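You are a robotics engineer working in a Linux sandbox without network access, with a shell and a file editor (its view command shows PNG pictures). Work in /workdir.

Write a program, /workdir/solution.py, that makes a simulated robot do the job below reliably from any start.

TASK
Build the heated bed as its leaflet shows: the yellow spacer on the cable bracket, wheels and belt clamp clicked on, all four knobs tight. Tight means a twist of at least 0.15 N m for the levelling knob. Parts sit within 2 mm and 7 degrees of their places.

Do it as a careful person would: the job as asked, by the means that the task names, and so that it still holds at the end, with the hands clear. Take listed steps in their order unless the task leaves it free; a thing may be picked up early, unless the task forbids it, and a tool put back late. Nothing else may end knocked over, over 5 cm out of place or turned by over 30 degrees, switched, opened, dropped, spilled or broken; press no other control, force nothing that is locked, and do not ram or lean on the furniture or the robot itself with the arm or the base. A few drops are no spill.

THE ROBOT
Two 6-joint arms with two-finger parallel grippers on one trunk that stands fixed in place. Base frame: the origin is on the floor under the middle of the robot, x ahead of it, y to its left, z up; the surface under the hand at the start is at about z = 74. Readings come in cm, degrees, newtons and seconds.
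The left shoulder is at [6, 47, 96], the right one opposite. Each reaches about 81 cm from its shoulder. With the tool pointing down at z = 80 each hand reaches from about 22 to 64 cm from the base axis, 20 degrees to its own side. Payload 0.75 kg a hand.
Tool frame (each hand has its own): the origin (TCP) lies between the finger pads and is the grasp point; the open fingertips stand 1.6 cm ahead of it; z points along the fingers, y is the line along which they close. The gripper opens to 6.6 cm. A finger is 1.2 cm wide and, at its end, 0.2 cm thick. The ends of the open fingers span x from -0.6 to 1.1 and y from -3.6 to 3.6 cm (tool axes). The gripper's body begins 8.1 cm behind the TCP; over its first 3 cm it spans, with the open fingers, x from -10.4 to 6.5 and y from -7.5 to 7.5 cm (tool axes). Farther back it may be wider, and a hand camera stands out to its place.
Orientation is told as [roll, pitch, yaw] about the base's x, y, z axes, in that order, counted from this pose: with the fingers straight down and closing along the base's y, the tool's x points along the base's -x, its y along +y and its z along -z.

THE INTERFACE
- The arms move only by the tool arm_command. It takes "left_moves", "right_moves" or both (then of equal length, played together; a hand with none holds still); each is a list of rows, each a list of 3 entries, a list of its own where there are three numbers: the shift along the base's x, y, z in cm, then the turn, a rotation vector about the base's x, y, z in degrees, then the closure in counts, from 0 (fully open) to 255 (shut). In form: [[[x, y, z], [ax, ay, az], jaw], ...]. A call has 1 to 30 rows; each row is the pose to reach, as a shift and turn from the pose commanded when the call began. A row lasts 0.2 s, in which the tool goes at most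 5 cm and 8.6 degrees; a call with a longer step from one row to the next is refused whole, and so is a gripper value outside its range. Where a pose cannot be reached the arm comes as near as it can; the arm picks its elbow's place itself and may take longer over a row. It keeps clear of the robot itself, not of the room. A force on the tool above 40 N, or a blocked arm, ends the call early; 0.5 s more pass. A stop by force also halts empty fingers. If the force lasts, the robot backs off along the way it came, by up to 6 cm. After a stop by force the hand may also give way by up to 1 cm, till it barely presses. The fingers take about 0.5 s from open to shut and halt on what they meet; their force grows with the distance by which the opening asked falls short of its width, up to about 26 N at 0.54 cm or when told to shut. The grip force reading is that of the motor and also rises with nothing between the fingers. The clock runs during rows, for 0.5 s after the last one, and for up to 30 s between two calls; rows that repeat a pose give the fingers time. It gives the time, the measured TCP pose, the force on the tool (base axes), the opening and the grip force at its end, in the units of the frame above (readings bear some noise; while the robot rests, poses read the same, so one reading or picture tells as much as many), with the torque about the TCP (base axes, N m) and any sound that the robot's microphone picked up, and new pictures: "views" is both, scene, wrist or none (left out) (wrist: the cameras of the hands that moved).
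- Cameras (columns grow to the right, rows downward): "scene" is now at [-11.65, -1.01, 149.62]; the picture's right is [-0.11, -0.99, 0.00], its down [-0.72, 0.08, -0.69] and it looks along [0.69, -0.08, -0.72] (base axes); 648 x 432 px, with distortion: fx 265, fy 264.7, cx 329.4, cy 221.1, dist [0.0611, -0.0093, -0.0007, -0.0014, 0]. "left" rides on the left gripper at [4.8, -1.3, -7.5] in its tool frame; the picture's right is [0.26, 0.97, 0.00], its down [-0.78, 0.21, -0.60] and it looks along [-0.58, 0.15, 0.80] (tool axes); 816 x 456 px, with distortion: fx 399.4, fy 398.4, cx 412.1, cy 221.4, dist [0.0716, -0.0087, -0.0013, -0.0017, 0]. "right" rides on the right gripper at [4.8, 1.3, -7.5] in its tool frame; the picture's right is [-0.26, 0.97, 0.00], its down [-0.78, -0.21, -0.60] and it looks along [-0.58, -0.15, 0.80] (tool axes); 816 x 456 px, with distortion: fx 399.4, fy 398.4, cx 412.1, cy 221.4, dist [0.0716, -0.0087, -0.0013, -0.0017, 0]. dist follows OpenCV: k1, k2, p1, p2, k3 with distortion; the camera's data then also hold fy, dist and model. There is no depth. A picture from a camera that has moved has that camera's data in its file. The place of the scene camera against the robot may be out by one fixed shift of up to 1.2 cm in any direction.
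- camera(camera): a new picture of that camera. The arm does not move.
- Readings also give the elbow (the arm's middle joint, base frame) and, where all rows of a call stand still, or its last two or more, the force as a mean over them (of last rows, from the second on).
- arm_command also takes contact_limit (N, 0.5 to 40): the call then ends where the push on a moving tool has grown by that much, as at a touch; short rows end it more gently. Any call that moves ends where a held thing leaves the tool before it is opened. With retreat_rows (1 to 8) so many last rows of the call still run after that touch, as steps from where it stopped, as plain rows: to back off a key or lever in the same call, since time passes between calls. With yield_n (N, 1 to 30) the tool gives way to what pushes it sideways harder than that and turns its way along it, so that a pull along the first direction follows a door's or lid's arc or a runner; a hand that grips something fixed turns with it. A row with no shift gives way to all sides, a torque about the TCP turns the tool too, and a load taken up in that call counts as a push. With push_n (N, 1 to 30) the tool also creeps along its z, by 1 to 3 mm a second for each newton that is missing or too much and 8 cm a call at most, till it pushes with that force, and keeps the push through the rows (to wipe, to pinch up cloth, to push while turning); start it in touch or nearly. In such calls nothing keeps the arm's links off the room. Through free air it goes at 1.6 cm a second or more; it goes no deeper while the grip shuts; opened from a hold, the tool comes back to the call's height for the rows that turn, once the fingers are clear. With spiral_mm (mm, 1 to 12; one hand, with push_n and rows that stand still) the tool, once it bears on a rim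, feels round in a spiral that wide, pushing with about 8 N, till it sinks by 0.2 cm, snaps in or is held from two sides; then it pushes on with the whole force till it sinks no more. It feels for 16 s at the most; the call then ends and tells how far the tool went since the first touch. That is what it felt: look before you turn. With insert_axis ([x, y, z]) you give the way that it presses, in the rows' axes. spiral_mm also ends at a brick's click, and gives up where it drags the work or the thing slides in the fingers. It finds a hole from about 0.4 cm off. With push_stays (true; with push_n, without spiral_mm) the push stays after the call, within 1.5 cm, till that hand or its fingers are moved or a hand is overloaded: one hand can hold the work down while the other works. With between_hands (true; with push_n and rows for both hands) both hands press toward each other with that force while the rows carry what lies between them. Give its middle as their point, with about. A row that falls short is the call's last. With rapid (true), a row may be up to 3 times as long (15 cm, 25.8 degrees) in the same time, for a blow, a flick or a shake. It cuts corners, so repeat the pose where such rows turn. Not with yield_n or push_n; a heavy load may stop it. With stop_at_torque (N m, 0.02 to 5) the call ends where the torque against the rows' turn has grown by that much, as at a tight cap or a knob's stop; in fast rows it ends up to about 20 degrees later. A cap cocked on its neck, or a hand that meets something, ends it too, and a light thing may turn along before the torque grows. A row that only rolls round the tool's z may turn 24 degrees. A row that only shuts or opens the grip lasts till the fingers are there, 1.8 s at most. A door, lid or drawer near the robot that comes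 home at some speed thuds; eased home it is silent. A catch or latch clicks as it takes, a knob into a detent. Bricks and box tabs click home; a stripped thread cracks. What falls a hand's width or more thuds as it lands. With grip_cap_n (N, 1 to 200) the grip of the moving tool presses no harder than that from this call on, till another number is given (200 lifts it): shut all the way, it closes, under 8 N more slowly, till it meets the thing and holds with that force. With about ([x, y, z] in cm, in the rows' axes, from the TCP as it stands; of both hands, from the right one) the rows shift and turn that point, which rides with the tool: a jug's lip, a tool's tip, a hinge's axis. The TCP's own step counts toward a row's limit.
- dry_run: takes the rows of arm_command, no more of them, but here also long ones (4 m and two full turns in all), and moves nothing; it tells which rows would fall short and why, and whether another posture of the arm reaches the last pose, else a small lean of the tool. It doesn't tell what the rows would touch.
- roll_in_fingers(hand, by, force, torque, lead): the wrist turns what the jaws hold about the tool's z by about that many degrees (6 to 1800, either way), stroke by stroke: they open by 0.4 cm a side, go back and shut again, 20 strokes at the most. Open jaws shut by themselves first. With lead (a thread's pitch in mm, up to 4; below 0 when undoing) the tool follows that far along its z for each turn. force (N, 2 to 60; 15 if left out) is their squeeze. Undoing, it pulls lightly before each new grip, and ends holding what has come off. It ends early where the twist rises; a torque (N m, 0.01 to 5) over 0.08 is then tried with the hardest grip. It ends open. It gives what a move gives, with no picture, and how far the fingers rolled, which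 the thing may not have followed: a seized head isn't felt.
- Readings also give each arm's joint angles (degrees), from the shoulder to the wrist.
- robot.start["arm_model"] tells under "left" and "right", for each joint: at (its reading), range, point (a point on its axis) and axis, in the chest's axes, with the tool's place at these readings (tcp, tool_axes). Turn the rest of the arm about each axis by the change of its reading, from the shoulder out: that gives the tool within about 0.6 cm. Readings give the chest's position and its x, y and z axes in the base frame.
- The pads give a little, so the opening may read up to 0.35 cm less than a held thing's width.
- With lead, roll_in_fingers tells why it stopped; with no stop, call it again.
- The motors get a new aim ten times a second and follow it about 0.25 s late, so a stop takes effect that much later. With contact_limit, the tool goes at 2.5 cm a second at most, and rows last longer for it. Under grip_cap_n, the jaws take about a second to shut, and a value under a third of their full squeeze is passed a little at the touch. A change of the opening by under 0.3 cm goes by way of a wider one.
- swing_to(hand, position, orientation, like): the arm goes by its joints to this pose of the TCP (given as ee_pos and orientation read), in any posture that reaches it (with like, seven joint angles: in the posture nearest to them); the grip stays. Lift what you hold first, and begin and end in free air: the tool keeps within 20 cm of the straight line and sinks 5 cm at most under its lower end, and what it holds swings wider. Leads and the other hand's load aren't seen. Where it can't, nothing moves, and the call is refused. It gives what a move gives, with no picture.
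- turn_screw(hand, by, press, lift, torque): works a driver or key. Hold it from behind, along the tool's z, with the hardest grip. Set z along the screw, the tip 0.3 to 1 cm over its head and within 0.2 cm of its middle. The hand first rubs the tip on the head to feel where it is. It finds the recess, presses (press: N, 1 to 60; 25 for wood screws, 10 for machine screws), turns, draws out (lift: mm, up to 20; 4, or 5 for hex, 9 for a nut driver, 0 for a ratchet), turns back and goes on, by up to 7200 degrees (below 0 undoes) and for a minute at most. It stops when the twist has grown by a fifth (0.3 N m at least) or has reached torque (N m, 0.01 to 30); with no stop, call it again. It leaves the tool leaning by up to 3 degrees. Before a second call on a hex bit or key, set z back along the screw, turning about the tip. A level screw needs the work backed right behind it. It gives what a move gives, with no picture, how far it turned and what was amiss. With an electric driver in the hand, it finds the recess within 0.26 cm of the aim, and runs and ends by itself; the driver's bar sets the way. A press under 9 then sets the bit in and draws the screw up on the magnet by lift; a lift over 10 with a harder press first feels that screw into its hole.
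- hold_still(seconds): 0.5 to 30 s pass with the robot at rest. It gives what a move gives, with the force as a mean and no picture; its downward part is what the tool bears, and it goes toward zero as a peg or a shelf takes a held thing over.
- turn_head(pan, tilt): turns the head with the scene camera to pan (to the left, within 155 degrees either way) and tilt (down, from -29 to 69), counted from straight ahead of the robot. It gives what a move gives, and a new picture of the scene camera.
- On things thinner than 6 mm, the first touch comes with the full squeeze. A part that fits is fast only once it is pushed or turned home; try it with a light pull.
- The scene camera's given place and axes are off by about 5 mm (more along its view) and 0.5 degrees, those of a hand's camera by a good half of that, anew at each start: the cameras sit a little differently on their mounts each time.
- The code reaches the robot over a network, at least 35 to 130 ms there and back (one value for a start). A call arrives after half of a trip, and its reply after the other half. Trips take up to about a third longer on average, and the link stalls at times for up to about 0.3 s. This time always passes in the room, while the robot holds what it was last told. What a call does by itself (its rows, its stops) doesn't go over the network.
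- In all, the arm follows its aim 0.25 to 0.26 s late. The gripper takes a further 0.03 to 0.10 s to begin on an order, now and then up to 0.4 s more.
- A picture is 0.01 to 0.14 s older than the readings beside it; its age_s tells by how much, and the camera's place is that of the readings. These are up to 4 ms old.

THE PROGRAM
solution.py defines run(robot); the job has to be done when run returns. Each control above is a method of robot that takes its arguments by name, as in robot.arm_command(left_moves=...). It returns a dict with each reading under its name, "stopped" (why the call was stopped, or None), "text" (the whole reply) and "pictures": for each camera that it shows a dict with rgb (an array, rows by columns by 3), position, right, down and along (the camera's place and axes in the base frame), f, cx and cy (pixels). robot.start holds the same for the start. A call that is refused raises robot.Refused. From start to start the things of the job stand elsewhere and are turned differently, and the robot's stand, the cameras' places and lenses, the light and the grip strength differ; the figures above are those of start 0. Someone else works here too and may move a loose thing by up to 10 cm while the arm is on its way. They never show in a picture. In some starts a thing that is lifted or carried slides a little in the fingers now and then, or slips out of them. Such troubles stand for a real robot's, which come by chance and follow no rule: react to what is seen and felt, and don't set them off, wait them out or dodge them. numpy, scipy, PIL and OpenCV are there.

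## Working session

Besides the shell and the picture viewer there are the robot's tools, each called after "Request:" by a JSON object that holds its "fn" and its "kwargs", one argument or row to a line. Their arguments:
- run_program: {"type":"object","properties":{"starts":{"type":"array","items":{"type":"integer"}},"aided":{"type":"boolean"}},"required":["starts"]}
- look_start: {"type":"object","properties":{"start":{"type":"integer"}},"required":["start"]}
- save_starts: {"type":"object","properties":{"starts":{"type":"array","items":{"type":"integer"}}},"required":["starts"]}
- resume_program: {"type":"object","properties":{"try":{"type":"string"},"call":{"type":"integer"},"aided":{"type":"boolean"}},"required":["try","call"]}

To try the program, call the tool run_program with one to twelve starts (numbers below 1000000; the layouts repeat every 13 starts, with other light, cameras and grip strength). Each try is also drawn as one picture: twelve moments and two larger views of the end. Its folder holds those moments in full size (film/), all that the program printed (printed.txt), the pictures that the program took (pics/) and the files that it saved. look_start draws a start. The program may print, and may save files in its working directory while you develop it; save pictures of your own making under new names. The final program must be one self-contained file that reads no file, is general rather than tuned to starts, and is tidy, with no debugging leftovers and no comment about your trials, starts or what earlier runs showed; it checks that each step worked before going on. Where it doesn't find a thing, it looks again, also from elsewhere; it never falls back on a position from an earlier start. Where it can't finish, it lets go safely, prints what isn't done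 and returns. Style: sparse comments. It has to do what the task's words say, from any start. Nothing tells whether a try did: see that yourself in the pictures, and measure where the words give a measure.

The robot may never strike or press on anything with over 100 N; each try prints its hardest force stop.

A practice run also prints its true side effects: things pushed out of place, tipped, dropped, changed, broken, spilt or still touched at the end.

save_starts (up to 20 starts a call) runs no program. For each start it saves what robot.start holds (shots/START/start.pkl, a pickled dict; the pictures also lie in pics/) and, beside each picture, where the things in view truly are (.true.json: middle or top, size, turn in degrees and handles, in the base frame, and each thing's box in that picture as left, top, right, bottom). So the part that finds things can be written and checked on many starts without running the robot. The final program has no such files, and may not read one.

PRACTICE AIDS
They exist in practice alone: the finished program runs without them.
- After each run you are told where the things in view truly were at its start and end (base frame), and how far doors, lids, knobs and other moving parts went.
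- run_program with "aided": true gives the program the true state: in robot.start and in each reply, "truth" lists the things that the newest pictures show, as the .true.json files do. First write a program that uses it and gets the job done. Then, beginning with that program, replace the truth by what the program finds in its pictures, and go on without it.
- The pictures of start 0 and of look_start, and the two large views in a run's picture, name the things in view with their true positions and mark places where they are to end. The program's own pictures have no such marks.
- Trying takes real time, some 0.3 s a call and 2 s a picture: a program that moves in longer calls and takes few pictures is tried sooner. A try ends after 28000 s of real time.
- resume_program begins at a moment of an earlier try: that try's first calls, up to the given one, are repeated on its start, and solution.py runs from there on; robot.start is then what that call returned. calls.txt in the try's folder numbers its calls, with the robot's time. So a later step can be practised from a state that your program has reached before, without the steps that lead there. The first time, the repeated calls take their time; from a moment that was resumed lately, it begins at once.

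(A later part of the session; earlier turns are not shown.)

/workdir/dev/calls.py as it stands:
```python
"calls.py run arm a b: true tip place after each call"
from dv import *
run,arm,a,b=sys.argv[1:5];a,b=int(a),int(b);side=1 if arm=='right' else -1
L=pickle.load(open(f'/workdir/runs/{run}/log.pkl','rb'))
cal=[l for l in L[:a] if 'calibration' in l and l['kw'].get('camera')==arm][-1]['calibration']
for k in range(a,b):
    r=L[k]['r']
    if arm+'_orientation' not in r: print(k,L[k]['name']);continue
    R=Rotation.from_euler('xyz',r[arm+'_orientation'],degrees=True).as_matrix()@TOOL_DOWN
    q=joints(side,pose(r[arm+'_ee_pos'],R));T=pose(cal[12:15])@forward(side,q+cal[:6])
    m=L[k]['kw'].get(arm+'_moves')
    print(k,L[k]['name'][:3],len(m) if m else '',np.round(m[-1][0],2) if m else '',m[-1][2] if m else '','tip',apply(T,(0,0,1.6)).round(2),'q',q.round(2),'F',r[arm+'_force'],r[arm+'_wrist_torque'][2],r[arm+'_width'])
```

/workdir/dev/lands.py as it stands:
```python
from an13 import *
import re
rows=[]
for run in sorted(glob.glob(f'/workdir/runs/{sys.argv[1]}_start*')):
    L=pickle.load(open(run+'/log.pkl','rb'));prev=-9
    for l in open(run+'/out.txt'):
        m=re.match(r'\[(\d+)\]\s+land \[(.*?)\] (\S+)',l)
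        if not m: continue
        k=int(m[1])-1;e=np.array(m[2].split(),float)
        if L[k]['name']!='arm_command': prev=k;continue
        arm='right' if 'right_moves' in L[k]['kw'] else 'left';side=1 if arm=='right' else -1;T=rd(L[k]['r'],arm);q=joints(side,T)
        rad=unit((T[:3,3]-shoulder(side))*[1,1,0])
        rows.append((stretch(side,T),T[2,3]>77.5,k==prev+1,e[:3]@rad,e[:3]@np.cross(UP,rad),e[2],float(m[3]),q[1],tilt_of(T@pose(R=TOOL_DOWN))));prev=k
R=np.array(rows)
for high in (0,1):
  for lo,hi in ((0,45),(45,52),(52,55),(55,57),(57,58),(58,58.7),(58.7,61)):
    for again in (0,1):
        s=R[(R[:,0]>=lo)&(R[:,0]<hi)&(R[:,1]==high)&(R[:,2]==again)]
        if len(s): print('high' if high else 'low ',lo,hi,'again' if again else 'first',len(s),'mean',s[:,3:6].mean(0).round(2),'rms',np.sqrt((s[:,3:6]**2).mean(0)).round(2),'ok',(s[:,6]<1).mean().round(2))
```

Request:
{"fn": "run_program", "kwargs": {
  "starts": [13,14,15,16,17,18,19,20,21,22,23,25]
}}

```text
start 13: the program ran to its end; ended at 933 s after 458 calls; force stops 0; side effects: none; picture: runs/025_start13/film.png
truly, at the start (base frame, cm): heated bed plate middle [36.0, 4.5, 75.8], turned -91.0 degrees; cable bracket middle [53.1, 14.9, 74.7], turned -87.0 degrees; short bed spacer middle [57.4, 9.3, 74.7], turned -109.0 degrees; tall bed spacer middle [60.5, -21.3, 74.9], turned -31.0 degrees; tall bed spacer middle [52.4, 4.3, 74.9], turned 23.0 degrees; tall bed spacer middle [47.5, -18.6, 74.9], turned -135.0 degrees; bed carriage middle [44.9, 32.7, 76.2], turned -95.0 degrees; rail wheel middle [43.4, -12.3, 74.5], turned -124.0 degrees; rail wheel middle [34.3, -12.8, 74.5], turned 86.0 degrees; rail wheel middle [49.9, -24.7, 74.5], turned -108.0 degrees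; rail wheel middle [43.2, -26.3, 74.5], turned -156.0 degrees; belt clamp middle [54.5, -28.5, 74.7], turned -38.0 degrees; levelling knob middle [26.0, -23.7, 74.7], turned -173.0 degrees; levelling knob middle [24.5, -33.2, 74.7], turned 155.0 degrees; levelling knob middle [60.3, -7.2, 74.7], turned 77.0 degrees; levelling knob middle [37.8, -37.1, 74.7], turned -100.0 degrees
truly, at the end (base frame, cm): heated bed plate middle [35.8, 4.5, 75.8], turned -91.0 degrees; cable bracket middle [46.3, 11.4, 75.0], turned -91.0 degrees; short bed spacer middle [44.4, 12.9, 75.3], turned -120.0 degrees; tall bed spacer middle [27.2, -3.9, 75.2], turned 13.0 degrees; tall bed spacer middle [27.4, 13.0, 75.2], turned 174.0 degrees; tall bed spacer middle [44.2, -4.1, 75.2], turned -119.0 degrees; bed carriage middle [44.9, 32.7, 76.2], turned -95.0 degrees; rail wheel middle [43.4, -12.3, 74.5], turned -124.0 degrees; rail wheel middle [34.3, -12.8, 74.5], turned 86.0 degrees; rail wheel middle [49.9, -24.7, 74.5], turned -108.0 degrees; rail wheel middle [43.2, -26.3, 74.5], turned -156.0 degrees; belt clamp middle [54.5, -28.5, 74.7], turned -38.0 degrees; levelling knob middle [26.0, -23.7, 74.7], turned -173.0 degrees; levelling knob middle [24.5, -33.2, 74.7], turned 155.0 degrees; levelling knob middle [60.3, -7.2, 74.7], turned 77.0 degrees; levelling knob middle [37.8, -37.1, 74.7], turned -100.0 degrees
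Trouble: no carriage was found
Trouble: no carriage was found
Trouble: no carriage was found
Trouble: no carriage was found
Trouble: no carriage was found
Trouble: no carriage was found
Trouble: no carriage was found
Trouble: no carriage was found
Not done: the carriage, wheel 1, wheel 2, wheel 3, wheel 4, the belt clamp, knob 1, knob 2, knob 3, knob 4

start 14: the program ran to its end; ended at 2438 s after 1311 calls; force stops 0; side effects: none; picture: runs/025_start14/film.png
truly, at the start (base frame, cm): heated bed plate middle [39.9, -0.9, 75.8], turned -92.0 degrees; cable bracket middle [59.4, 18.6, 74.7], turned -22.0 degrees; short bed spacer middle [62.6, -17.3, 74.7], turned -178.0 degrees; tall bed spacer middle [60.8, -12.6, 74.9], turned 35.0 degrees; tall bed spacer middle [49.2, -20.9, 74.9], turned -75.0 degrees; tall bed spacer middle [49.9, -28.1, 74.9], turned 167.0 degrees; bed carriage middle [41.4, 27.9, 76.4], turned 77.0 degrees; rail wheel middle [23.7, -4.6, 74.5], turned -8.0 degrees; rail wheel middle [41.2, -28.9, 74.5], turned 65.0 degrees; rail wheel middle [63.5, -23.8, 74.5], turned -21.0 degrees; rail wheel middle [45.6, -34.4, 74.5], turned 99.0 degrees; belt clamp middle [37.6, -22.2, 74.7], turned -159.0 degrees; levelling knob middle [23.8, -19.3, 74.7], turned -105.0 degrees; levelling knob middle [25.8, -28.9, 74.7], turned -66.0 degrees; levelling knob middle [34.4, -33.9, 74.7], turned -98.0 degrees; levelling knob middle [57.0, -25.5, 74.7], turned -58.0 degrees
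truly, at the end (base frame, cm): heated bed plate middle [38.6, 1.6, 75.8], turned -104.0 degrees; cable bracket middle [50.4, 5.8, 75.0], turned -105.0 degrees; bed carriage middle [38.6, 1.7, 77.1], turned -104.0 degrees; rail wheel middle [43.2, 3.7, 77.7], turned -52.0 degrees; rail wheel middle [41.7, -2.3, 77.7], turned 66.0 degrees; rail wheel middle [33.9, -0.3, 77.7], turned 10.0 degrees; rail wheel middle [35.5, 5.7, 77.7], turned 130.0 degrees; belt clamp middle [38.6, 1.7, 77.2], turned 76.0 degrees; levelling knob middle [32.5, 12.0, 77.2], turned 75.0 degrees; levelling knob middle [44.8, -8.7, 77.2], turned -98.0 degrees; levelling knob middle [28.3, -4.5, 77.2], turned -143.0 degrees; levelling knob middle [48.9, 7.8, 77.2], turned -105.0 degrees; green lead middle [32.4, 49.0, 74.3]; white lead middle [32.4, 60.5, 74.3]; green plug middle [43.3, 51.4, 74.5], turned -90.0 degrees; green plug middle [43.3, 46.6, 74.5], turned -90.0 degrees
Trouble: the yellow spacer is not where it was seen
Trouble: the yellow spacer is not where it was seen
Trouble: the yellow spacer is not where it was seen
Trouble: the left arm stopped: a pose was out of reach
Trouble: the right arm stopped: a pose was out of reach
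Trouble: the knob is not where it was seen
Trouble: the knob is not where it was seen
Trouble: the knob is not where it was seen
Trouble: the right arm stopped: a pose was out of reach
Trouble: the knob is not where it was seen
Trouble: the knob is not where it was seen
Trouble: the knob is not where it was seen
The bed is built.

start 15: the program ran to its end; ended at 2301 s after 1284 calls; force stops 0; side effects: none; picture: runs/025_start15/film.png
truly, at the start (base frame, cm): heated bed plate middle [42.4, 3.1, 75.8], turned -97.0 degrees; cable bracket middle [60.1, 13.2, 74.7], turned -170.0 degrees; short bed spacer middle [35.5, -25.7, 74.7], turned 27.0 degrees; tall bed spacer middle [61.5, -21.0, 74.9], turned 123.0 degrees; tall bed spacer middle [48.7, -15.7, 74.9], turned -102.0 degrees; tall bed spacer middle [62.2, -15.5, 74.9], turned 62.0 degrees; bed carriage middle [45.9, 28.8, 75.0], turned -178.0 degrees; rail wheel middle [57.0, -19.4, 74.5], turned 29.0 degrees; rail wheel middle [25.2, -22.7, 74.5], turned 127.0 degrees; rail wheel middle [60.1, -9.7, 74.5], turned 78.0 degrees; rail wheel middle [49.6, -32.3, 74.5], turned -29.0 degrees; belt clamp middle [59.6, 4.5, 74.7], turned -49.0 degrees; levelling knob middle [36.6, -32.6, 74.7], turned 60.0 degrees; levelling knob middle [41.0, -17.1, 74.7], turned 95.0 degrees; levelling knob middle [49.0, -22.9, 74.7], turned 60.0 degrees; levelling knob middle [71.0, -23.2, 74.7], turned 169.0 degrees
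truly, at the end (base frame, cm): heated bed plate middle [38.2, -0.2, 75.8], turned -96.0 degrees; cable bracket middle [49.3, 5.7, 75.0], turned -96.0 degrees; short bed spacer middle [47.5, 7.3, 75.3], turned 63.0 degrees; tall bed spacer middle [28.9, -7.9, 75.2], turned 148.0 degrees; tall bed spacer middle [45.8, -9.5, 75.2], turned -93.0 degrees; tall bed spacer middle [30.6, 9.0, 75.2], turned 95.0 degrees; bed carriage middle [45.9, 28.8, 75.0], turned -178.0 degrees; rail wheel middle [57.0, -19.4, 74.5], turned 29.0 degrees; rail wheel middle [25.2, -22.7, 74.5], turned 127.0 degrees; rail wheel middle [60.1, -9.7, 74.5], turned 78.0 degrees; rail wheel middle [49.6, -32.3, 74.5], turned -29.0 degrees; belt clamp middle [59.6, 4.5, 74.7], turned -49.0 degrees; levelling knob middle [36.6, -32.6, 74.7], turned 60.0 degrees; levelling knob middle [41.0, -17.1, 74.7], turned 95.0 degrees; levelling knob middle [49.0, -22.9, 74.7], turned 60.0 degrees; levelling knob middle [71.0, -23.2, 74.7], turned 169.0 degrees
Trouble: the yellow spacer is not where it was seen
Trouble: the yellow spacer is not where it was seen
Trouble: the yellow spacer is not where it was seen
Trouble: the yellow spacer is not where it was seen
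Trouble: no carriage was found
Trouble: no carriage was found
Trouble: no carriage was found
Trouble: no carriage was found
Trouble: no carriage was found
Trouble: no carriage was found
Trouble: no carriage was found
Trouble: no carriage was found
Not done: the carriage, wheel 1, wheel 2, wheel 3, wheel 4, the belt clamp, knob 1, knob 2, knob 3, knob 4

start 16: the program ran to its end; ended at 990 s after 498 calls; force stops 0; side effects: none; picture: runs/025_start16/film.png
truly, at the start (base frame, cm): heated bed plate middle [45.4, 5.2, 75.8], turned -83.0 degrees; cable bracket middle [54.0, 30.9, 74.7], turned 91.0 degrees; short bed spacer middle [55.6, -35.4, 74.7], turned 107.0 degrees; tall bed spacer middle [56.9, -23.8, 74.9], turned -48.0 degrees; tall bed spacer middle [39.8, -33.4, 74.9], turned -142.0 degrees; tall bed spacer middle [62.0, 0.7, 74.9], turned 118.0 degrees; bed carriage middle [40.8, 34.3, 76.5], turned 120.0 degrees; rail wheel middle [67.4, -21.2, 74.5], turned -56.0 degrees; rail wheel middle [50.9, -31.3, 74.5], turned -98.0 degrees; rail wheel middle [62.9, -18.9, 74.5], turned 169.0 degrees; rail wheel middle [27.3, -14.6, 74.5], turned 165.0 degrees; belt clamp middle [52.0, -25.5, 74.7], turned 51.0 degrees; levelling knob middle [49.3, -17.1, 74.7], turned 146.0 degrees; levelling knob middle [27.4, -31.4, 74.7], turned 168.0 degrees; levelling knob middle [45.2, -25.9, 74.7], turned 102.0 degrees; levelling knob middle [36.2, -26.5, 74.7], turned -103.0 degrees
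truly, at the end (base frame, cm): heated bed plate middle [38.3, 0.0, 75.8], turned -86.0 degrees; cable bracket middle [48.2, 7.7, 75.0], turned -85.0 degrees; short bed spacer middle [33.7, 0.9, 75.0], turned 156.0 degrees; tall bed spacer middle [56.9, -23.8, 74.9], turned -48.0 degrees; tall bed spacer middle [47.4, -7.8, 75.2], turned -59.0 degrees; tall bed spacer middle [62.0, 0.7, 74.9], turned 118.0 degrees; bed carriage middle [42.0, 31.0, 76.6], turned -180.0 degrees; rail wheel middle [67.4, -21.2, 74.5], turned -56.0 degrees; rail wheel middle [50.9, -31.3, 74.5], turned -98.0 degrees; rail wheel middle [62.9, -18.9, 74.5], turned 169.0 degrees; rail wheel middle [27.3, -14.6, 74.5], turned 165.0 degrees; belt clamp middle [52.0, -25.5, 74.7], turned 51.0 degrees; levelling knob middle [49.3, -17.1, 74.7], turned 146.0 degrees; levelling knob middle [27.4, -31.4, 74.7], turned 168.0 degrees; levelling knob middle [45.2, -25.9, 74.7], turned 102.0 degrees; levelling knob middle [36.2, -26.5, 74.7], turned -103.0 degrees
Trouble: the yellow spacer is not where it was seen
Trouble: the yellow spacer is not where it was seen
Trouble: the yellow spacer is not where it was seen
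Trouble: the yellow spacer is not where it was seen
Trouble: the yellow spacer is not where it was seen
Trouble: the yellow spacer is not where it was seen
Trouble: the yellow spacer is not where it was seen
Trouble: the yellow spacer is not where it was seen
Not done: the yellow spacer, orange spacer 2, orange spacer 3, the carriage, wheel 1, wheel 2, wheel 3, wheel 4, the belt clamp, knob 1, knob 2, knob 3, knob 4

start 17: the program ran to its end; ended at 1275 s after 775 calls; force stops 0; side effects: none; picture: runs/025_start17/film.png
truly, at the start (base frame, cm): heated bed plate middle [40.0, 5.0, 75.8], turned -87.0 degrees; cable bracket middle [57.8, 25.9, 74.7], turned -100.0 degrees; short bed spacer middle [59.3, -18.8, 74.7], turned -122.0 degrees; tall bed spacer middle [57.1, -0.1, 74.9], turned -177.0 degrees; tall bed spacer middle [60.6, -24.1, 74.9], turned 1.0 degrees; tall bed spacer middle [31.3, -30.8, 74.9], turned 91.0 degrees; bed carriage middle [51.8, 29.9, 75.9], turned 96.0 degrees; rail wheel middle [51.5, -26.4, 74.5], turned -92.0 degrees; rail wheel middle [30.4, -26.1, 74.5], turned 99.0 degrees; rail wheel middle [30.2, -17.8, 74.5], turned 9.0 degrees; rail wheel middle [32.2, -11.8, 74.5], turned -177.0 degrees; belt clamp middle [36.4, -31.0, 74.7], turned 96.0 degrees; levelling knob middle [59.9, -12.7, 74.7], turned 52.0 degrees; levelling knob middle [41.7, -21.9, 74.7], turned 46.0 degrees; levelling knob middle [46.4, -13.5, 74.7], turned -65.0 degrees; levelling knob middle [44.3, -30.2, 74.7], turned 67.0 degrees
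truly, at the end (base frame, cm): heated bed plate middle [37.9, 2.0, 75.8], turned -89.0 degrees; cable bracket middle [57.8, 25.9, 74.7], turned -100.0 degrees; short bed spacer middle [59.3, -18.8, 74.7], turned -122.0 degrees; tall bed spacer middle [57.1, -0.1, 74.9], turned -177.0 degrees; tall bed spacer middle [60.6, -24.1, 74.9], turned 1.0 degrees; tall bed spacer middle [31.3, -30.8, 74.9], turned 91.0 degrees; bed carriage middle [51.8, 29.9, 75.9], turned 96.0 degrees; rail wheel middle [51.5, -26.4, 74.5], turned -92.0 degrees; rail wheel middle [30.4, -26.1, 74.5], turned 99.0 degrees; rail wheel middle [30.2, -17.8, 74.5], turned 9.0 degrees; rail wheel middle [32.2, -11.8, 74.5], turned -177.0 degrees; belt clamp middle [36.4, -31.0, 74.7], turned 96.0 degrees; levelling knob middle [59.9, -12.7, 74.7], turned 52.0 degrees; levelling knob middle [41.7, -21.9, 74.7], turned 46.0 degrees; levelling knob middle [46.4, -13.5, 74.7], turned -65.0 degrees; levelling knob middle [44.3, -30.2, 74.7], turned 67.0 degrees
Trouble: no bracket was found
Trouble: no bracket was found
Trouble: no bracket was found
Trouble: no bracket was found
Trouble: no bracket was found
Trouble: no bracket was found
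Trouble: no bracket was found
Trouble: no bracket was found
Not done: the bracket, the yellow spacer, orange spacer 1, orange spacer 2, orange spacer 3, the carriage, wheel 1, wheel 2, wheel 3, wheel 4, the belt clamp, knob 1, knob 2, knob 3, knob 4

start 18: the program ran to its end; ended at 1551 s after 747 calls; force stops 0; side effects: none; picture: runs/025_start18/film.png
truly, at the start (base frame, cm): heated bed plate middle [38.3, 0.8, 75.8], turned -171.0 degrees; cable bracket middle [62.1, 22.4, 74.7], turned 107.0 degrees; short bed spacer middle [61.7, -14.6, 74.7], turned -88.0 degrees; tall bed spacer middle [62.2, -11.0, 74.9], turned -180.0 degrees; tall bed spacer middle [33.6, -16.7, 74.9], turned 140.0 degrees; tall bed spacer middle [52.4, -31.6, 74.9], turned -112.0 degrees; bed carriage middle [43.8, 29.8, 76.7], turned 115.0 degrees; rail wheel middle [61.9, 6.3, 74.5], turned 65.0 degrees; rail wheel middle [42.3, -33.7, 74.5], turned 127.0 degrees; rail wheel middle [45.4, -17.3, 74.5], turned 143.0 degrees; rail wheel middle [46.6, -23.9, 74.5], turned 13.0 degrees; belt clamp middle [37.0, -38.7, 74.7], turned 48.0 degrees; levelling knob middle [56.9, -4.9, 74.7], turned -121.0 degrees; levelling knob middle [29.5, -33.0, 74.7], turned -118.0 degrees; levelling knob middle [55.9, -20.0, 74.7], turned -70.0 degrees; levelling knob middle [35.0, -21.9, 74.7], turned 179.0 degrees
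truly, at the end (base frame, cm): heated bed plate middle [37.4, 0.2, 75.8], turned -172.0 degrees; cable bracket middle [45.8, -9.1, 75.0], turned -172.0 degrees; tall bed spacer middle [30.1, -9.3, 75.2], turned -55.0 degrees; bed carriage middle [37.5, 0.3, 77.1], turned -172.0 degrees; rail wheel middle [33.9, 3.8, 77.7], turned 42.0 degrees; rail wheel middle [34.9, -4.1, 77.7], turned 163.0 degrees; rail wheel middle [40.0, 4.7, 77.7], turned 163.0 degrees; rail wheel middle [41.1, -3.3, 77.7], turned 35.0 degrees; belt clamp middle [37.5, 0.3, 77.2], turned -172.0 degrees; levelling knob middle [56.9, -4.9, 74.7], turned -121.0 degrees; levelling knob middle [28.5, 0.3, 75.0], turned -91.0 degrees; levelling knob middle [55.9, -20.0, 74.7], turned -70.0 degrees; levelling knob middle [47.0, -7.1, 77.2], turned 123.0 degrees; white lead middle [37.4, 55.5, 74.3]; green lead middle [37.4, 44.0, 74.3]; white plug middle [48.3, 53.1, 74.5], turned -90.0 degrees
Trouble: the bracket does not sit in its place
Trouble: the knob is not where it was seen
Trouble: the knob is not where it was seen
Trouble: the knob is not where it was seen
Trouble: the knob is not where it was seen
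Trouble: the knob is not where it was seen
Trouble: the knob is not where it was seen
Trouble: the knob is not where it was seen
Trouble: the knob is not where it was seen
Not done: knob 2, knob 3, knob 4

start 19: the program ran to its end; ended at 1890 s after 921 calls; force stops 0; side effects: none; picture: runs/025_start19/film.png
truly, at the start (base frame, cm): heated bed plate middle [44.0, 1.0, 75.8], turned -90.0 degrees; cable bracket middle [60.2, 23.2, 74.7], turned -141.0 degrees; short bed spacer middle [39.6, -28.9, 74.7], turned 141.0 degrees; tall bed spacer middle [33.3, -28.2, 74.9], turned 142.0 degrees; tall bed spacer middle [44.4, -25.9, 74.9], turned 87.0 degrees; tall bed spacer middle [28.7, -27.0, 74.9], turned 10.0 degrees; bed carriage middle [39.4, 30.4, 76.5], turned -136.0 degrees; rail wheel middle [58.1, -25.4, 74.5], turned 156.0 degrees; rail wheel middle [59.7, -20.8, 74.5], turned -33.0 degrees; rail wheel middle [27.3, -5.8, 74.5], turned 72.0 degrees; rail wheel middle [46.4, -14.5, 74.5], turned 108.0 degrees; belt clamp middle [62.4, 15.5, 74.7], turned -73.0 degrees; levelling knob middle [30.5, -19.0, 74.7], turned -102.0 degrees; levelling knob middle [39.9, -18.0, 74.7], turned 55.0 degrees; levelling knob middle [27.2, 5.5, 74.7], turned -129.0 degrees; levelling knob middle [60.9, -10.1, 74.7], turned 148.0 degrees
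truly, at the end (base frame, cm): heated bed plate middle [39.3, 1.9, 75.8], turned -96.0 degrees; cable bracket middle [50.4, 7.7, 75.0], turned -97.0 degrees; bed carriage middle [39.3, 2.0, 77.1], turned 84.0 degrees; rail wheel middle [35.0, -0.7, 77.7], turned -165.0 degrees; rail wheel middle [35.7, 5.5, 77.7], turned 6.0 degrees; rail wheel middle [43.0, -1.5, 77.7], turned 65.0 degrees; rail wheel middle [43.6, 4.6, 77.7], turned -18.0 degrees; belt clamp middle [39.3, 2.0, 77.2], turned -96.0 degrees; levelling knob middle [30.0, -5.6, 77.2], turned -95.0 degrees; levelling knob middle [46.9, -7.5, 77.2], turned 31.0 degrees; levelling knob middle [48.7, 9.4, 77.2], turned 169.0 degrees; levelling knob middle [31.8, 11.3, 77.2], turned -159.0 degrees; green lead middle [37.4, 49.0, 74.3]; white lead middle [37.4, 60.5, 74.3]; new hotend middle [15.8, -68.2, 76.4], turned -180.0 degrees; hotend rest middle [13.0, -67.5, 75.2], turned 180.0 degrees
Trouble: the yellow spacer is not where it was seen
Trouble: the yellow spacer is not where it was seen
Trouble: the knob is not where it was seen
The bed is built.

start 20: the program ran to its end; ended at 1920 s after 949 calls; force stops 0; side effects: none; picture: runs/025_start20/film.png
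truly, at the start (base frame, cm): heated bed plate middle [44.0, -9.0, 75.8], turned -90.0 degrees; cable bracket middle [62.4, 6.7, 74.7], turned -19.0 degrees; short bed spacer middle [63.2, -20.9, 74.7], turned -103.0 degrees; tall bed spacer middle [64.5, -30.3, 74.9], turned 61.0 degrees; tall bed spacer middle [49.2, -40.1, 74.9], turned 157.0 degrees; tall bed spacer middle [60.4, -3.8, 74.9], turned 147.0 degrees; bed carriage middle [55.1, 19.3, 76.5], turned 26.0 degrees; rail wheel middle [66.3, -14.3, 74.5], turned 71.0 degrees; rail wheel middle [65.1, -39.4, 74.5], turned 164.0 degrees; rail wheel middle [49.6, -24.5, 74.5], turned 103.0 degrees; rail wheel middle [42.2, -35.9, 74.5], turned -150.0 degrees; belt clamp middle [56.1, -37.0, 74.7], turned 145.0 degrees; levelling knob middle [27.7, -25.2, 74.7], turned 98.0 degrees; levelling knob middle [38.4, -27.1, 74.7], turned -76.0 degrees; levelling knob middle [55.7, -28.3, 74.7], turned -159.0 degrees; levelling knob middle [33.0, -40.7, 74.7], turned 58.0 degrees
truly, at the end (base frame, cm): heated bed plate middle [36.1, -2.8, 75.8], turned -88.0 degrees; cable bracket middle [46.2, 4.5, 75.0], turned -88.0 degrees; bed carriage middle [36.1, -2.8, 77.1], turned -88.0 degrees; rail wheel middle [32.2, -6.0, 77.7], turned 101.0 degrees; rail wheel middle [32.0, 0.2, 77.7], turned -150.0 degrees; rail wheel middle [40.2, -5.8, 77.7], turned 120.0 degrees; rail wheel middle [40.0, 0.4, 77.7], turned -102.0 degrees; belt clamp middle [36.1, -2.8, 77.2], turned 93.0 degrees; levelling knob middle [27.3, 5.4, 77.2], turned 96.0 degrees; levelling knob middle [44.3, 6.0, 77.2], turned -52.0 degrees; levelling knob middle [27.9, -11.6, 77.2], turned -125.0 degrees; levelling knob middle [44.9, -11.0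, 77.2], turned 65.0 degrees; white lead middle [37.4, 50.5, 74.3]; green lead middle [37.4, 39.0, 74.3]; white plug middle [48.3, 52.9, 74.5], turned -90.0 degrees; white plug middle [48.3, 48.1, 74.5], turned -90.0 degrees
Trouble: the yellow spacer is not where it was seen
Trouble: the knob is not where it was seen
Trouble: the knob is not where it was seen
The bed is built.

start 21: the program ran to its end; ended at 1871 s after 973 calls; force stops 0; side effects: none; picture: runs/025_start21/film.png
truly, at the start (base frame, cm): heated bed plate middle [44.0, 1.0, 75.8], turned -90.0 degrees; cable bracket middle [64.5, 30.7, 74.7], turned -28.0 degrees; short bed spacer middle [37.0, -33.3, 74.7], turned 147.0 degrees; tall bed spacer middle [43.2, -19.9, 74.9], turned -126.0 degrees; tall bed spacer middle [55.3, -23.9, 74.9], turned 125.0 degrees; tall bed spacer middle [50.6, -30.1, 74.9], turned 58.0 degrees; bed carriage middle [39.0, 29.7, 76.8], turned -159.0 degrees; rail wheel middle [56.2, -15.4, 74.5], turned -76.0 degrees; rail wheel middle [63.6, 4.7, 74.5], turned 14.0 degrees; rail wheel middle [51.0, -16.2, 74.5], turned -31.0 degrees; rail wheel middle [59.4, -7.8, 74.5], turned 67.0 degrees; belt clamp middle [64.3, -28.0, 74.7], turned 24.0 degrees; levelling knob middle [28.1, -11.3, 74.7], turned -84.0 degrees; levelling knob middle [42.7, -25.8, 74.7], turned -93.0 degrees; levelling knob middle [31.2, -23.1, 74.7], turned -114.0 degrees; levelling knob middle [28.8, -31.6, 74.7], turned 54.0 degrees
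truly, at the end (base frame, cm): heated bed plate middle [39.0, 2.2, 75.8], turned -98.0 degrees; cable bracket middle [50.3, 7.7, 75.0], turned -98.0 degrees; short bed spacer middle [48.6, 9.5, 75.3], turned -89.0 degrees; tall bed spacer middle [31.8, 11.8, 75.2], turned 105.0 degrees; tall bed spacer middle [46.3, -7.3, 75.2], turned 164.0 degrees; tall bed spacer middle [29.5, -5.0, 75.2], turned 110.0 degrees; bed carriage middle [39.0, 2.3, 77.1], turned 82.0 degrees; rail wheel middle [43.4, 4.8, 77.7], turned -55.0 degrees; rail wheel middle [35.4, 5.9, 77.7], turned -103.0 degrees; rail wheel middle [42.5, -1.3, 77.7], turned -8.0 degrees; rail wheel middle [34.6, -0.3, 77.7], turned 90.0 degrees; belt clamp middle [39.0, 2.3, 77.2], turned 82.0 degrees; levelling knob middle [46.3, -7.3, 77.2], turned -121.0 degrees; levelling knob middle [42.7, -25.8, 74.7], turned -93.0 degrees; levelling knob middle [30.0, 3.0, 75.0], turned -151.0 degrees; levelling knob middle [28.8, -31.6, 74.7], turned 54.0 degrees
Trouble: the yellow spacer is not where it was seen
Trouble: the yellow spacer is not where it was seen
Trouble: the knob is not where it was seen
Trouble: the knob is not where it was seen
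Trouble: the knob is not where it was seen
Trouble: the knob is not where it was seen
Trouble: the knob is not where it was seen
Trouble: the knob is not where it was seen
Trouble: the knob is not where it was seen
Trouble: the knob is not where it was seen
Not done: knob 1, knob 3, knob 4

start 22: the program ran to its end; ended at 1012 s after 542 calls; force stops 0; side effects: none; picture: runs/025_start22/film.png
truly, at the start (base frame, cm): heated bed plate middle [39.0, -4.0, 75.8], turned -90.0 degrees; cable bracket middle [57.9, 15.4, 74.7], turned 124.0 degrees; short bed spacer middle [22.3, -37.9, 74.7], turned 143.0 degrees; tall bed spacer middle [60.4, -20.1, 74.9], turned 19.0 degrees; tall bed spacer middle [36.4, -29.5, 74.9], turned 8.0 degrees; tall bed spacer middle [55.3, -27.2, 74.9], turned 63.0 degrees; bed carriage middle [39.4, 24.1, 76.4], turned 83.0 degrees; rail wheel middle [58.9, -32.1, 74.5], turned -84.0 degrees; rail wheel middle [35.5, -20.5, 74.5], turned -138.0 degrees; rail wheel middle [55.7, -2.8, 74.5], turned 38.0 degrees; rail wheel middle [54.9, -8.3, 74.5], turned 57.0 degrees; belt clamp middle [52.7, -21.1, 74.7], turned -73.0 degrees; levelling knob middle [22.7, -14.8, 74.7], turned -172.0 degrees; levelling knob middle [44.5, -31.2, 74.7], turned -172.0 degrees; levelling knob middle [27.9, -31.4, 74.7], turned -50.0 degrees; levelling knob middle [43.3, -21.5, 74.7], turned 165.0 degrees
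truly, at the end (base frame, cm): heated bed plate middle [35.8, 0.0, 75.8], turned -87.0 degrees; cable bracket middle [45.9, 7.5, 75.0], turned -88.0 degrees; short bed spacer middle [44.0, 8.9, 75.3], turned 100.0 degrees; tall bed spacer middle [27.8, -8.9, 75.2], turned 49.0 degrees; tall bed spacer middle [44.8, -8.0, 75.2], turned 25.0 degrees; tall bed spacer middle [26.9, 8.1, 75.2], turned 108.0 degrees; bed carriage middle [35.3, 0.4, 75.3], turned 114.0 degrees; rail wheel middle [58.9, -32.1, 74.5], turned -84.0 degrees; rail wheel middle [35.5, -20.5, 74.5], turned -138.0 degrees; rail wheel middle [55.7, -2.8, 74.5], turned 38.0 degrees; rail wheel middle [54.9, -8.3, 74.5], turned 57.0 degrees; belt clamp middle [52.7, -21.1, 74.7], turned -73.0 degrees; levelling knob middle [22.7, -14.8, 74.7], turned -172.0 degrees; levelling knob middle [44.5, -31.2, 74.7], turned -172.0 degrees; levelling knob middle [27.9, -31.4, 74.7], turned -50.0 degrees; levelling knob middle [43.3, -21.5, 74.7], turned 165.0 degrees
Trouble: the left arm stopped: stopped in row 4 (left hand): the held thing left the tool; the commanded pose is now the measured one
Trouble: no carriage was found
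Trouble: no carriage was found
Trouble: no carriage was found
Trouble: no carriage was found
Trouble: no carriage was found
Trouble: no carriage was found
Trouble: no carriage was found
Not done: the carriage, wheel 1, wheel 2, wheel 3, wheel 4, the belt clamp, knob 1, knob 2, knob 3, knob 4

start 23: the program ran to its end; ended at 2106 s after 1001 calls; force stops 0; side effects: none; picture: runs/025_start23/film.png
truly, at the start (base frame, cm): heated bed plate middle [40.4, -4.1, 75.8], turned 86.0 degrees; cable bracket middle [62.3, 4.3, 74.7], turned -165.0 degrees; short bed spacer middle [57.2, -18.2, 74.7], turned -94.0 degrees; tall bed spacer middle [62.5, -12.1, 74.9], turned 103.0 degrees; tall bed spacer middle [29.7, -24.1, 74.9], turned 138.0 degrees; tall bed spacer middle [46.2, -38.2, 74.9], turned -36.0 degrees; bed carriage middle [52.6, 22.5, 76.0], turned 93.0 degrees; rail wheel middle [35.9, -25.6, 74.5], turned -14.0 degrees; rail wheel middle [47.2, -43.4, 74.5], turned -95.0 degrees; rail wheel middle [29.7, -39.2, 74.5], turned 159.0 degrees; rail wheel middle [50.5, -33.6, 74.5], turned -40.0 degrees; belt clamp middle [70.4, -35.7, 74.7], turned 129.0 degrees; levelling knob middle [45.1, -27.2, 74.7], turned -114.0 degrees; levelling knob middle [35.8, -35.2, 74.7], turned -71.0 degrees; levelling knob middle [63.5, -20.6, 74.7], turned 149.0 degrees; levelling knob middle [55.4, -40.9, 74.7], turned -97.0 degrees
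truly, at the end (base frame, cm): heated bed plate middle [36.8, -0.6, 75.8], turned 84.0 degrees; cable bracket middle [25.7, -6.5, 75.0], turned 84.0 degrees; bed carriage middle [36.8, -0.7, 77.1], turned -96.0 degrees; rail wheel middle [33.1, 2.8, 77.7], turned 10.0 degrees; rail wheel middle [32.4, -3.3, 77.7], turned -41.0 degrees; rail wheel middle [40.4, -4.2, 77.7], turned -163.0 degrees; rail wheel middle [41.1, 2.0, 77.7], turned -1.0 degrees; belt clamp middle [36.8, -0.7, 77.2], turned 84.0 degrees; levelling knob middle [46.2, 6.9, 77.2], turned 125.0 degrees; levelling knob middle [29.3, 8.7, 77.2], turned 0.0 degrees; levelling knob middle [27.4, -8.2, 77.2], turned -171.0 degrees; levelling knob middle [44.3, -10.0, 77.2], turned -91.0 degrees; white lead middle [37.4, 50.5, 74.3]; green lead middle [37.4, 39.0, 74.3]; white plug middle [48.3, 52.9, 74.5], turned -90.0 degrees; white plug middle [48.3, 48.1, 74.5], turned -90.0 degrees
Trouble: the orange spacer is not where it was seen
Trouble: the orange spacer is not where it was seen
Trouble: no carriage was found
Trouble: the knob is not where it was seen
Trouble: the knob is not where it was seen
Trouble: the knob is not where it was seen
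Trouble: the knob is not where it was seen
Trouble: the knob is not where it was seen
Trouble: the knob is not where it was seen
The bed is built.

start 25: the program ran to its end; ended at 2255 s after 1114 calls; force stops 0; side effects: none; picture: runs/025_start25/film.png
truly, at the start (base frame, cm): heated bed plate middle [44.0, 1.0, 75.8], turned -90.0 degrees; cable bracket middle [64.2, 5.3, 74.7], turned -167.0 degrees; short bed spacer middle [65.9, -28.7, 74.7], turned 9.0 degrees; tall bed spacer middle [57.5, -28.2, 74.9], turned 79.0 degrees; tall bed spacer middle [29.9, -29.0, 74.9], turned -164.0 degrees; tall bed spacer middle [36.8, -28.4, 74.9], turned -8.0 degrees; bed carriage middle [39.5, 28.9, 76.6], turned 85.0 degrees; rail wheel middle [64.2, 15.5, 74.5], turned -78.0 degrees; rail wheel middle [63.2, -12.3, 74.5], turned 47.0 degrees; rail wheel middle [65.8, -19.7, 74.5], turned 165.0 degrees; rail wheel middle [49.0, -16.9, 74.5], turned -58.0 degrees; belt clamp middle [53.0, -31.0, 74.7], turned -161.0 degrees; levelling knob middle [26.9, -11.7, 74.7], turned -164.0 degrees; levelling knob middle [27.2, 0.7, 74.7], turned -150.0 degrees; levelling knob middle [44.4, -24.9, 74.7], turned 63.0 degrees; levelling knob middle [42.9, -32.8, 74.7], turned -162.0 degrees
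truly, at the end (base frame, cm): heated bed plate middle [37.5, 1.4, 75.8], turned -102.0 degrees; cable bracket middle [49.1, 6.1, 75.0], turned -102.0 degrees; bed carriage middle [37.6, 1.4, 77.1], turned 78.0 degrees; rail wheel middle [42.1, 3.6, 77.7], turned -78.0 degrees; rail wheel middle [34.3, 5.3, 77.7], turned 64.0 degrees; rail wheel middle [33.0, -0.8, 77.7], turned -148.0 degrees; rail wheel middle [40.8, -2.5, 77.7], turned -58.0 degrees; belt clamp middle [37.6, 1.4, 77.2], turned 78.0 degrees; levelling knob middle [47.6, 7.9, 77.2], turned -136.0 degrees; levelling knob middle [44.1, -8.7, 77.2], turned 147.0 degrees; levelling knob middle [31.0, 11.5, 77.2], turned -79.0 degrees; levelling knob middle [27.4, -5.2, 77.2], turned 180.0 degrees; green lead middle [37.4, 49.0, 74.3]; white lead middle [37.4, 60.5, 74.3]; new hotend middle [15.8, -68.2, 76.4], turned -180.0 degrees; hotend rest middle [13.0, -67.5, 75.2], turned -180.0 degrees
Trouble: the yellow spacer is not where it was seen
Trouble: the yellow spacer is not where it was seen
Trouble: the yellow spacer is not where it was seen
Trouble: the yellow spacer is not where it was seen
Trouble: the yellow spacer is not where it was seen
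Trouble: the yellow spacer is not where it was seen
Trouble: the knob is not where it was seen
Trouble: the knob is not where it was seen
Trouble: the knob is not where it was seen
Trouble: the knob is not where it was seen
Trouble: the knob is not where it was seen
The bed is built.
```

```bash
cd /workdir; for s in 13 15 17 23; do echo == $s; grep "carriage?\|TROUBLE\|SURVEY" runs/025_start$s/out.txt | cut -c1-110 | head -13; done; echo; grep -h -B1 "TROUBLE the \(knob\|yellow spacer\|orange spacer\) is not" runs/025_start*/out.txt | grep track | awk '{print $3,$(NF-1),$NF}' | tr '\n' ';'
```

```text
== 13
[39]  carriage? [43.2 42.  74.5] [(0.11, 377), (0.12, 386)]
[41]  carriage? [53.4  1.2 74.5] [(0.08, 332), (0.07, 346)]
[43]  carriage? [42.  24.  74.5] [(0.18, 408), (0.18, 405)]
[45]  carriage? [47.4 22.8 74.5] [(0.12, 381), (0.16, 386)]
[47]  carriage? [62.4  0.  74.5] [(0.15, 427), (0.14, 423)]
[50]  carriage? [ 61.2 -15.   74.5] [(0.16, 362), (0.19, 378)]
[72] SURVEY bra[53.6 15. ] yel[57.8  9.1] ora[53.   4.1] ora[ 48.1 -18.6] ora[ 60.9 -21.5] whe[ 43.8 -12.4] wh
[179] TROUBLE no carriage was found t 377.3
[187]  carriage? [43.2 42.  74.5] [(0.11, 379), (0.12, 366)]
[189]  carriage? [42.  24.6 74.5] [(0.19, 386), (0.2, 397)]
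[191]  carriage? [45.  38.4 74.5] [(0.12, 381), (0.1, 428)]
[193]  carriage? [54.  49.8 74.5] [(0.18, 396), (0.2, 430)]
[195]  carriage? [27.6 21.  74.5] [(0.09, 350), (0.11, 349)]
== 15
[39]  carriage? [64.8  9.  74.5] [(0.1, 408), (0.09, 401)]
[41]  carriage? [64.2  4.2 74.5] [(0.15, 404), (0.13, 404)]
[44]  carriage? [58.8 -3.  74.5] [(0.18, 351), (0.16, 371)]
[47]  carriage? [31.2 23.4 74.5] [(0.26, 386), (0.26, 386)]
[49]  carriage? [28.2 16.2 74.5] [(0.13, 390), (0.14, 388)]
[51]  carriage? [58.8 49.8 74.5] [(0.17, 396), (0.21, 404)]
[125] SURVEY bra[60.2 12.9] yel[ 35.6 -25.9] ora[ 48.9 -16.1] ora[ 62.3 -15.6] ora[ 61.6 -21.2] whe[ 25.4 -22.
[190] TROUBLE the yellow spacer is not where it was seen t 347.0
[199]  carriage? [31.2 23.4 74.5] [(0.23, 412), (0.23, 385)]
[201]  carriage? [58.8 49.8 74.5] [(0.19, 395), (0.21, 403)]
[204]  carriage? [ 47.4 -14.4  74.5] [(0.17, 420), (0.17, 427)]
[207]  carriage? [25.2 17.4 74.5] [(0.11, 434), (0.13, 432)]
[209]  carriage? [58.8 46.2 74.5] [(0.16, 376), (0.17, 384)]
== 17
[39]  carriage? [49.2 19.8 74.5] [(0.16, 350), (0.16, 404)]
[41]  carriage? [37.8 25.8 74.5] [(0.22, 399), (0.26, 384)]
[43]  carriage? [47.4 22.2 74.5] [(0.16, 391), (0.18, 384)]
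[45]  carriage? [39.  22.2 74.5] [(0.26, 366), (0.23, 349)]
[47]  carriage? [59.4 49.2 74.5] [(0.23, 418), (0.18, 418)]
[49]  carriage? [49.8 48.  74.5] [(0.14, 405), (0.15, 412)]
[122] SURVEY yel[ 59.  -18.6] ora[ 60.7 -23.9] ora[56.9  0.3] ora[ 31.2 -30.9] whe[ 51.4 -26.1] whe[ 30.3 -26.
[135] TROUBLE no bracket was found t 242.5
[142]  carriage? [37.8 25.8 74.5] [(0.22, 396), (0.26, 381)]
[144]  carriage? [45.6 22.8 74.5] [(0.15, 410), (0.16, 429)]
[146]  carriage? [59.4 49.2 74.5] [(0.22, 418), (0.18, 417)]
[148]  carriage? [36.6 18.  74.5] [(0.15, 412), (0.19, 387)]
[150]  carriage? [49.8 48.6 74.5] [(0.13, 404), (0.13, 413)]
== 23
[39]  carriage? [52.2 22.2 74.5] [(0.18, 408), (0.79, 386)]
[60] SURVEY car[52.4 22.5] bra[62.3  4.4] yel[ 57.2 -18. ] ora[ 62.5 -11.9] ora[ 29.8 -24.2] ora[ 46.3 -38.2] 
[153] TROUBLE the orange spacer is not where it was seen t 295.6
[162]  carriage? [57.6 49.8 74.5] [(0.18, 359), (0.18, 355)]
[164]  carriage? [54.6 45.  74.5] [(0.18, 373), (0.18, 349)]
[166]  carriage? [48.6 11.4 74.5] [(0.14, 331), (0.14, 403)]
[168]  carriage? [40.2 16.2 74.5] [(0.26, 299), (0.22, 384)]
[170]  carriage? [52.8 42.  74.5] [(0.15, 364), (0.2, 358)]
[172]  carriage? [58.8 39.  74.5] [(0.23, 435), (0.21, 425)]
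[183] SURVEY yel[ 57.2 -18. ] ora[ 62.5 -11.9] ora[ 46.3 -38.1] ora[31.  -0.5] whe[ 35.9 -25.6] whe[ 29.7 -39.
[243] TROUBLE the orange spacer is not where it was seen t 476.0
[252]  carriage? [58.8 49.2 74.5] [(0.16, 418), (0.19, 425)]
[254]  carriage? [55.8 49.8 74.5] [(0.19, 378), (0.2, 362)]

yellow 0.49 54;yellow 0.49 54;yellow 0.5 54;knob 0.45 142;knob 0.42 142;knob 0.45 142;knob 0.41 142;knob 0.48 142;knob 0.45 142;yellow 0.49 54;yellow 0.48 54;yellow 0.47 54;yellow 0.5 54;yellow 0.46 55;yellow 0.48 55;yellow 0.45 54;yellow 0.47 59;yellow 0.47 54;yellow 0.47 56;yellow 0.46 54;yellow 0.45 54;knob 0.42 142;knob 0.41 142;knob 0.44 142;knob 0.41 142;knob 0.46 142;knob 0.43 142;knob 0.47 142;knob 0.48 142;yellow 0.5 54;yellow 0.47 54;knob 0.45 142;yellow 0.49 54;knob 0.4 142;knob 0.44 142;yellow 0.48 54;yellow 0.5 54;knob 0.38 142;knob 0.4 142;knob 0.41 142;knob 0.43 142;knob 0.43 142;knob 0.42 142;knob 0.42 142;knob 0.44 140;orange 0.49 54;orange 0.49 54;knob 0.45 142;knob 0.47 142;knob 0.5 142;knob 0.47 142;knob 0.45 142;knob 0.48 142;yellow 0.46 54;yellow 0.49 54;yellow 0.49 54;yellow 0.48 54;yellow 0.48 54;yellow 0.48 54;knob 0.47 142;knob 0.44 142;knob 0.45 142;knob 0.49 142;knob 0.44 142;
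```

```bash
cd /workdir && grep -m3 -B3 "TROUBLE the yellow" runs/025_start16/out.txt | cut -c1-120;  grep -m2 -B2 "TROUBLE the knob" runs/025_start18/out.txt | cut -c1-120; grep -m1 -B2 "TROUBLE the orange" runs/025_start23/out.txt | cut -c1-120; grep -m1 -B12 "TROUBLE the brack" runs/025_start18/out.txt | cut -c1-120; grep -B4 "out of reach" runs/025_start14/out.txt | cut -c1-150;grep -B9 "TROUBLE the left" runs/025_start22/out.txt | cut -c1-150
```

```text
[217]   track yellow spacer [-0.01  0.04  0.03  0.22 -0.39  0.  ] 0.55 54
[219] MOUNT the yellow spacer left lean 0 [33.95  1.44 75.05] 6 t 454.3
[221]   track yellow spacer [ 0.11 -0.14  0.05 -0.04 -1.29  0.  ] 0.46 55
[221] TROUBLE the yellow spacer is not where it was seen t 459.1
--
[264] SURVEY car[41.6 31.8] yel[33.9  1.4] ora[ 57.5 -22.9] ora[62.5  1.8] whe[ 68.1 -20. ] whe[ 63.5 -17.7] whe[ 51.6 -
[266] MOUNT the yellow spacer left lean 0 [33.89  1.44 75.05] 6 t 540.1
[268]   track yellow spacer [ 0.17 -0.18  0.05 -0.43 -1.1   0.  ] 0.48 55
[268] TROUBLE the yellow spacer is not where it was seen t 545.1
--
[311] SURVEY car[41.6 31.8] yel[33.9  1.5] ora[ 57.6 -23. ] ora[62.5  1.8] whe[ 68.1 -20. ] whe[ 63.5 -17.8] whe[ 51.7 -
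[313] MOUNT the yellow spacer left lean 0 [33.91  1.49 75.05] 7 t 623.4
[315]   track yellow spacer [ 0.13 -0.19  0.04 -0.15 -0.79 -0.  ] 0.45 54
[315] TROUBLE the yellow spacer is not where it was seen t 627.8
[634] MOUNT knob 4 left lean 0 [27.43  0.5  75.  ] 3 t 1277.1
[636]   track knob [-0.01  0.04  0.12  0.36 -0.56 -0.  ] 0.42 142
[636] TROUBLE the knob is not where it was seen t 1281.3
--
[649] MOUNT knob 4 left lean 0 [27.52  0.35 75.  ] 10 t 1312.8
[651]   track knob [-0.09  0.22  0.13  0.22 -0.66 -0.26] 0.41 142
[651] TROUBLE the knob is not where it was seen t 1317.1
[151] MOUNT orange spacer 2 left lean 0 [30.95 -0.58 75.2 ] 6 t 290.6
[153]   track orange spacer [ 0.02  0.12  0.04 -0.09 -0.65  0.  ] 0.49 54
[153] TROUBLE the orange spacer is not where it was seen t 295.6
[89]    land [ 0.07 -0.04  0.02  0.69  0.66 -0.31] 1.2 [0.   0.01 0.03 0.2  0.01 0.  ]
[90]    land [-0.02  0.02  0.02  0.75  0.88 -0.42] 0.7 [ 0.    0.01  0.01 -0.08 -0.02  0.  ]
[91]   load [ 0.03 -0.07 -0.08  1.23 -0.13  0.69] 0.87 71
[91]   bed [ 0.02 -0.06  0.36 -0.47 -0.39  0.19] 0.65 254
[91]    land [ 0.01  0.02  0.11  1.    0.08 -1.28] 1.5 [ 0.    0.14 -0.07 -0.2   0.03 -0.94]
[92]    land [-0.04 -0.05 -0.01  0.72 -0.07 -0.38] 1.1 [ 0.    0.07 -0.15  0.    0.    0.  ]
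[93]    land [ 0.04  0.03  0.    0.74 -0.17 -0.38] 0.9 [ 0.   -0.    0.    0.    0.13  0.  ]
[94]   peck 1 [ 0.05  0.06  2.9   0.84 -0.14 -0.37] [-0.9 -1.7  4.8] IN
[95]   lowered [ 0.01  0.16  0.67  0.83 -0.04 -0.34] [-2.9 -3.4  2.5]
[96]   lowered [ 0.04  0.19 -0.2   0.93 -0.01 -0.33] [1.6 0.9 1.9]
[100]   bed [-0.07 -0.05  0.4  -0.62 -0.32 -0.21] 0.56 569
[100]  SEAT the bracket [ 0.02  0.4  -0.45  0.17 -0.38  0.34] 0.87 89 t 214.2
[100] TROUBLE the bracket does not sit in its place t 214.2
[367]   bed [-0.03 -0.02 -0.02  0.03 -0.18  0.17] 0.78 231
[367]  SEAT the carriage [-0.01  0.07  0.02 -0.02  0.28 -0.18] 0.78 199 t 774.7
[370] MOUNT wheel 1 left lean 5 [24.03 -4.42 74.5 ] 12 t 774.7
[372]   track wheel [-0.08  0.   -0.   -0.08  0.13 -0.  ] 0.74 110
[373] TROUBLE the left arm stopped: a pose was out of reach t 783.6
--
[501]   lowered [ 0.03  0.06 -0.07  0.05 -2.43  0.08] [2.6 1.7 5.7]
[506]   bed [ 0.03  0.02  0.01 -0.03 -0.   -0.09] 0.7 709
[545] ASIDE knob right lean 0 skew 0 w 4.65 [ 24.33 -18.88  74.7 ] -> [30.4 -0.8 74.3] 27 t 1039.7
[547]   track knob [-0.15 -0.21  0.11 -0.06  0.05 -0.07] 0.6 142
[548] TROUBLE the right arm stopped: a pose was out of reach t 1054.9
--
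[1044]  SEAT knob 3 [ 0.07 -0.13  0.17  0.2   0.06 -1.01] 0.8 140 t 1996.1
[1066] ASIDE knob right lean 0 skew 0 w 4.65 [ 24.32 -18.86  74.7 ] -> [29.8  3.4 74.3] 21 t 1996.1
[1068]   track knob [-0.13 -0.25  0.14  0.3   0.02 -0.08] 0.57 140
[1069]    land [ 0.08  0.59  0.14  1.04 -0.29  0.78] 3.2 [ 0.    0.    0.49 -0.84  0.36  0.68]
[1070] TROUBLE the right arm stopped: a pose was out of reach t 2010.5
[322]    land [-0.1  -0.07 -0.06  1.32  1.55 -0.22] 2.0 [-0.06 -0.17  0.2  -0.15 -0.11  0.19]
[323]    land [ 0.04  0.06 -0.25  1.23  1.44 -0.02] 1.8 [ 0.1  -0.34  0.16 -0.11 -0.01  0.15]
[324]    land [-0.02 -0.07  0.22  1.15  1.33 -0.03] 1.6 [ 0.    0.11  0.21 -0.15 -0.24  0.07]
[325]   peck 2 [-0.03 -0.07  1.53  0.96  1.21  0.07] [ 1.7 -1.3  6. ] BLOCKED
[327]   load [ 0.1   0.18  0.12  1.59  0.32 -0.2 ] 0.38 98
[327]   bed [-0.33  0.46 -0.03  0.13 -0.08  0.23] 0.9 74
[327]    land [ 0.28 -0.51  0.25  1.11  1.27 -0.16] 8.4 [ 0.   -0.18  0.9  -0.1   0.46  0.17]
[328]    land [ 0.22 -0.15  0.03  1.98  1.59 -0.04] 4.0 [ 0.12 -0.25  0.57 -0.01  0.08  0.15]
[329] STOPPED arm_command stopped in row 4 (left hand): the held thing left the tool; the commanded pose is now the measured one
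[329] TROUBLE the left arm stopped: stopped in row 4 (left hand): the held thing left the tool; the commanded pose is now the measured one t 552.0
```

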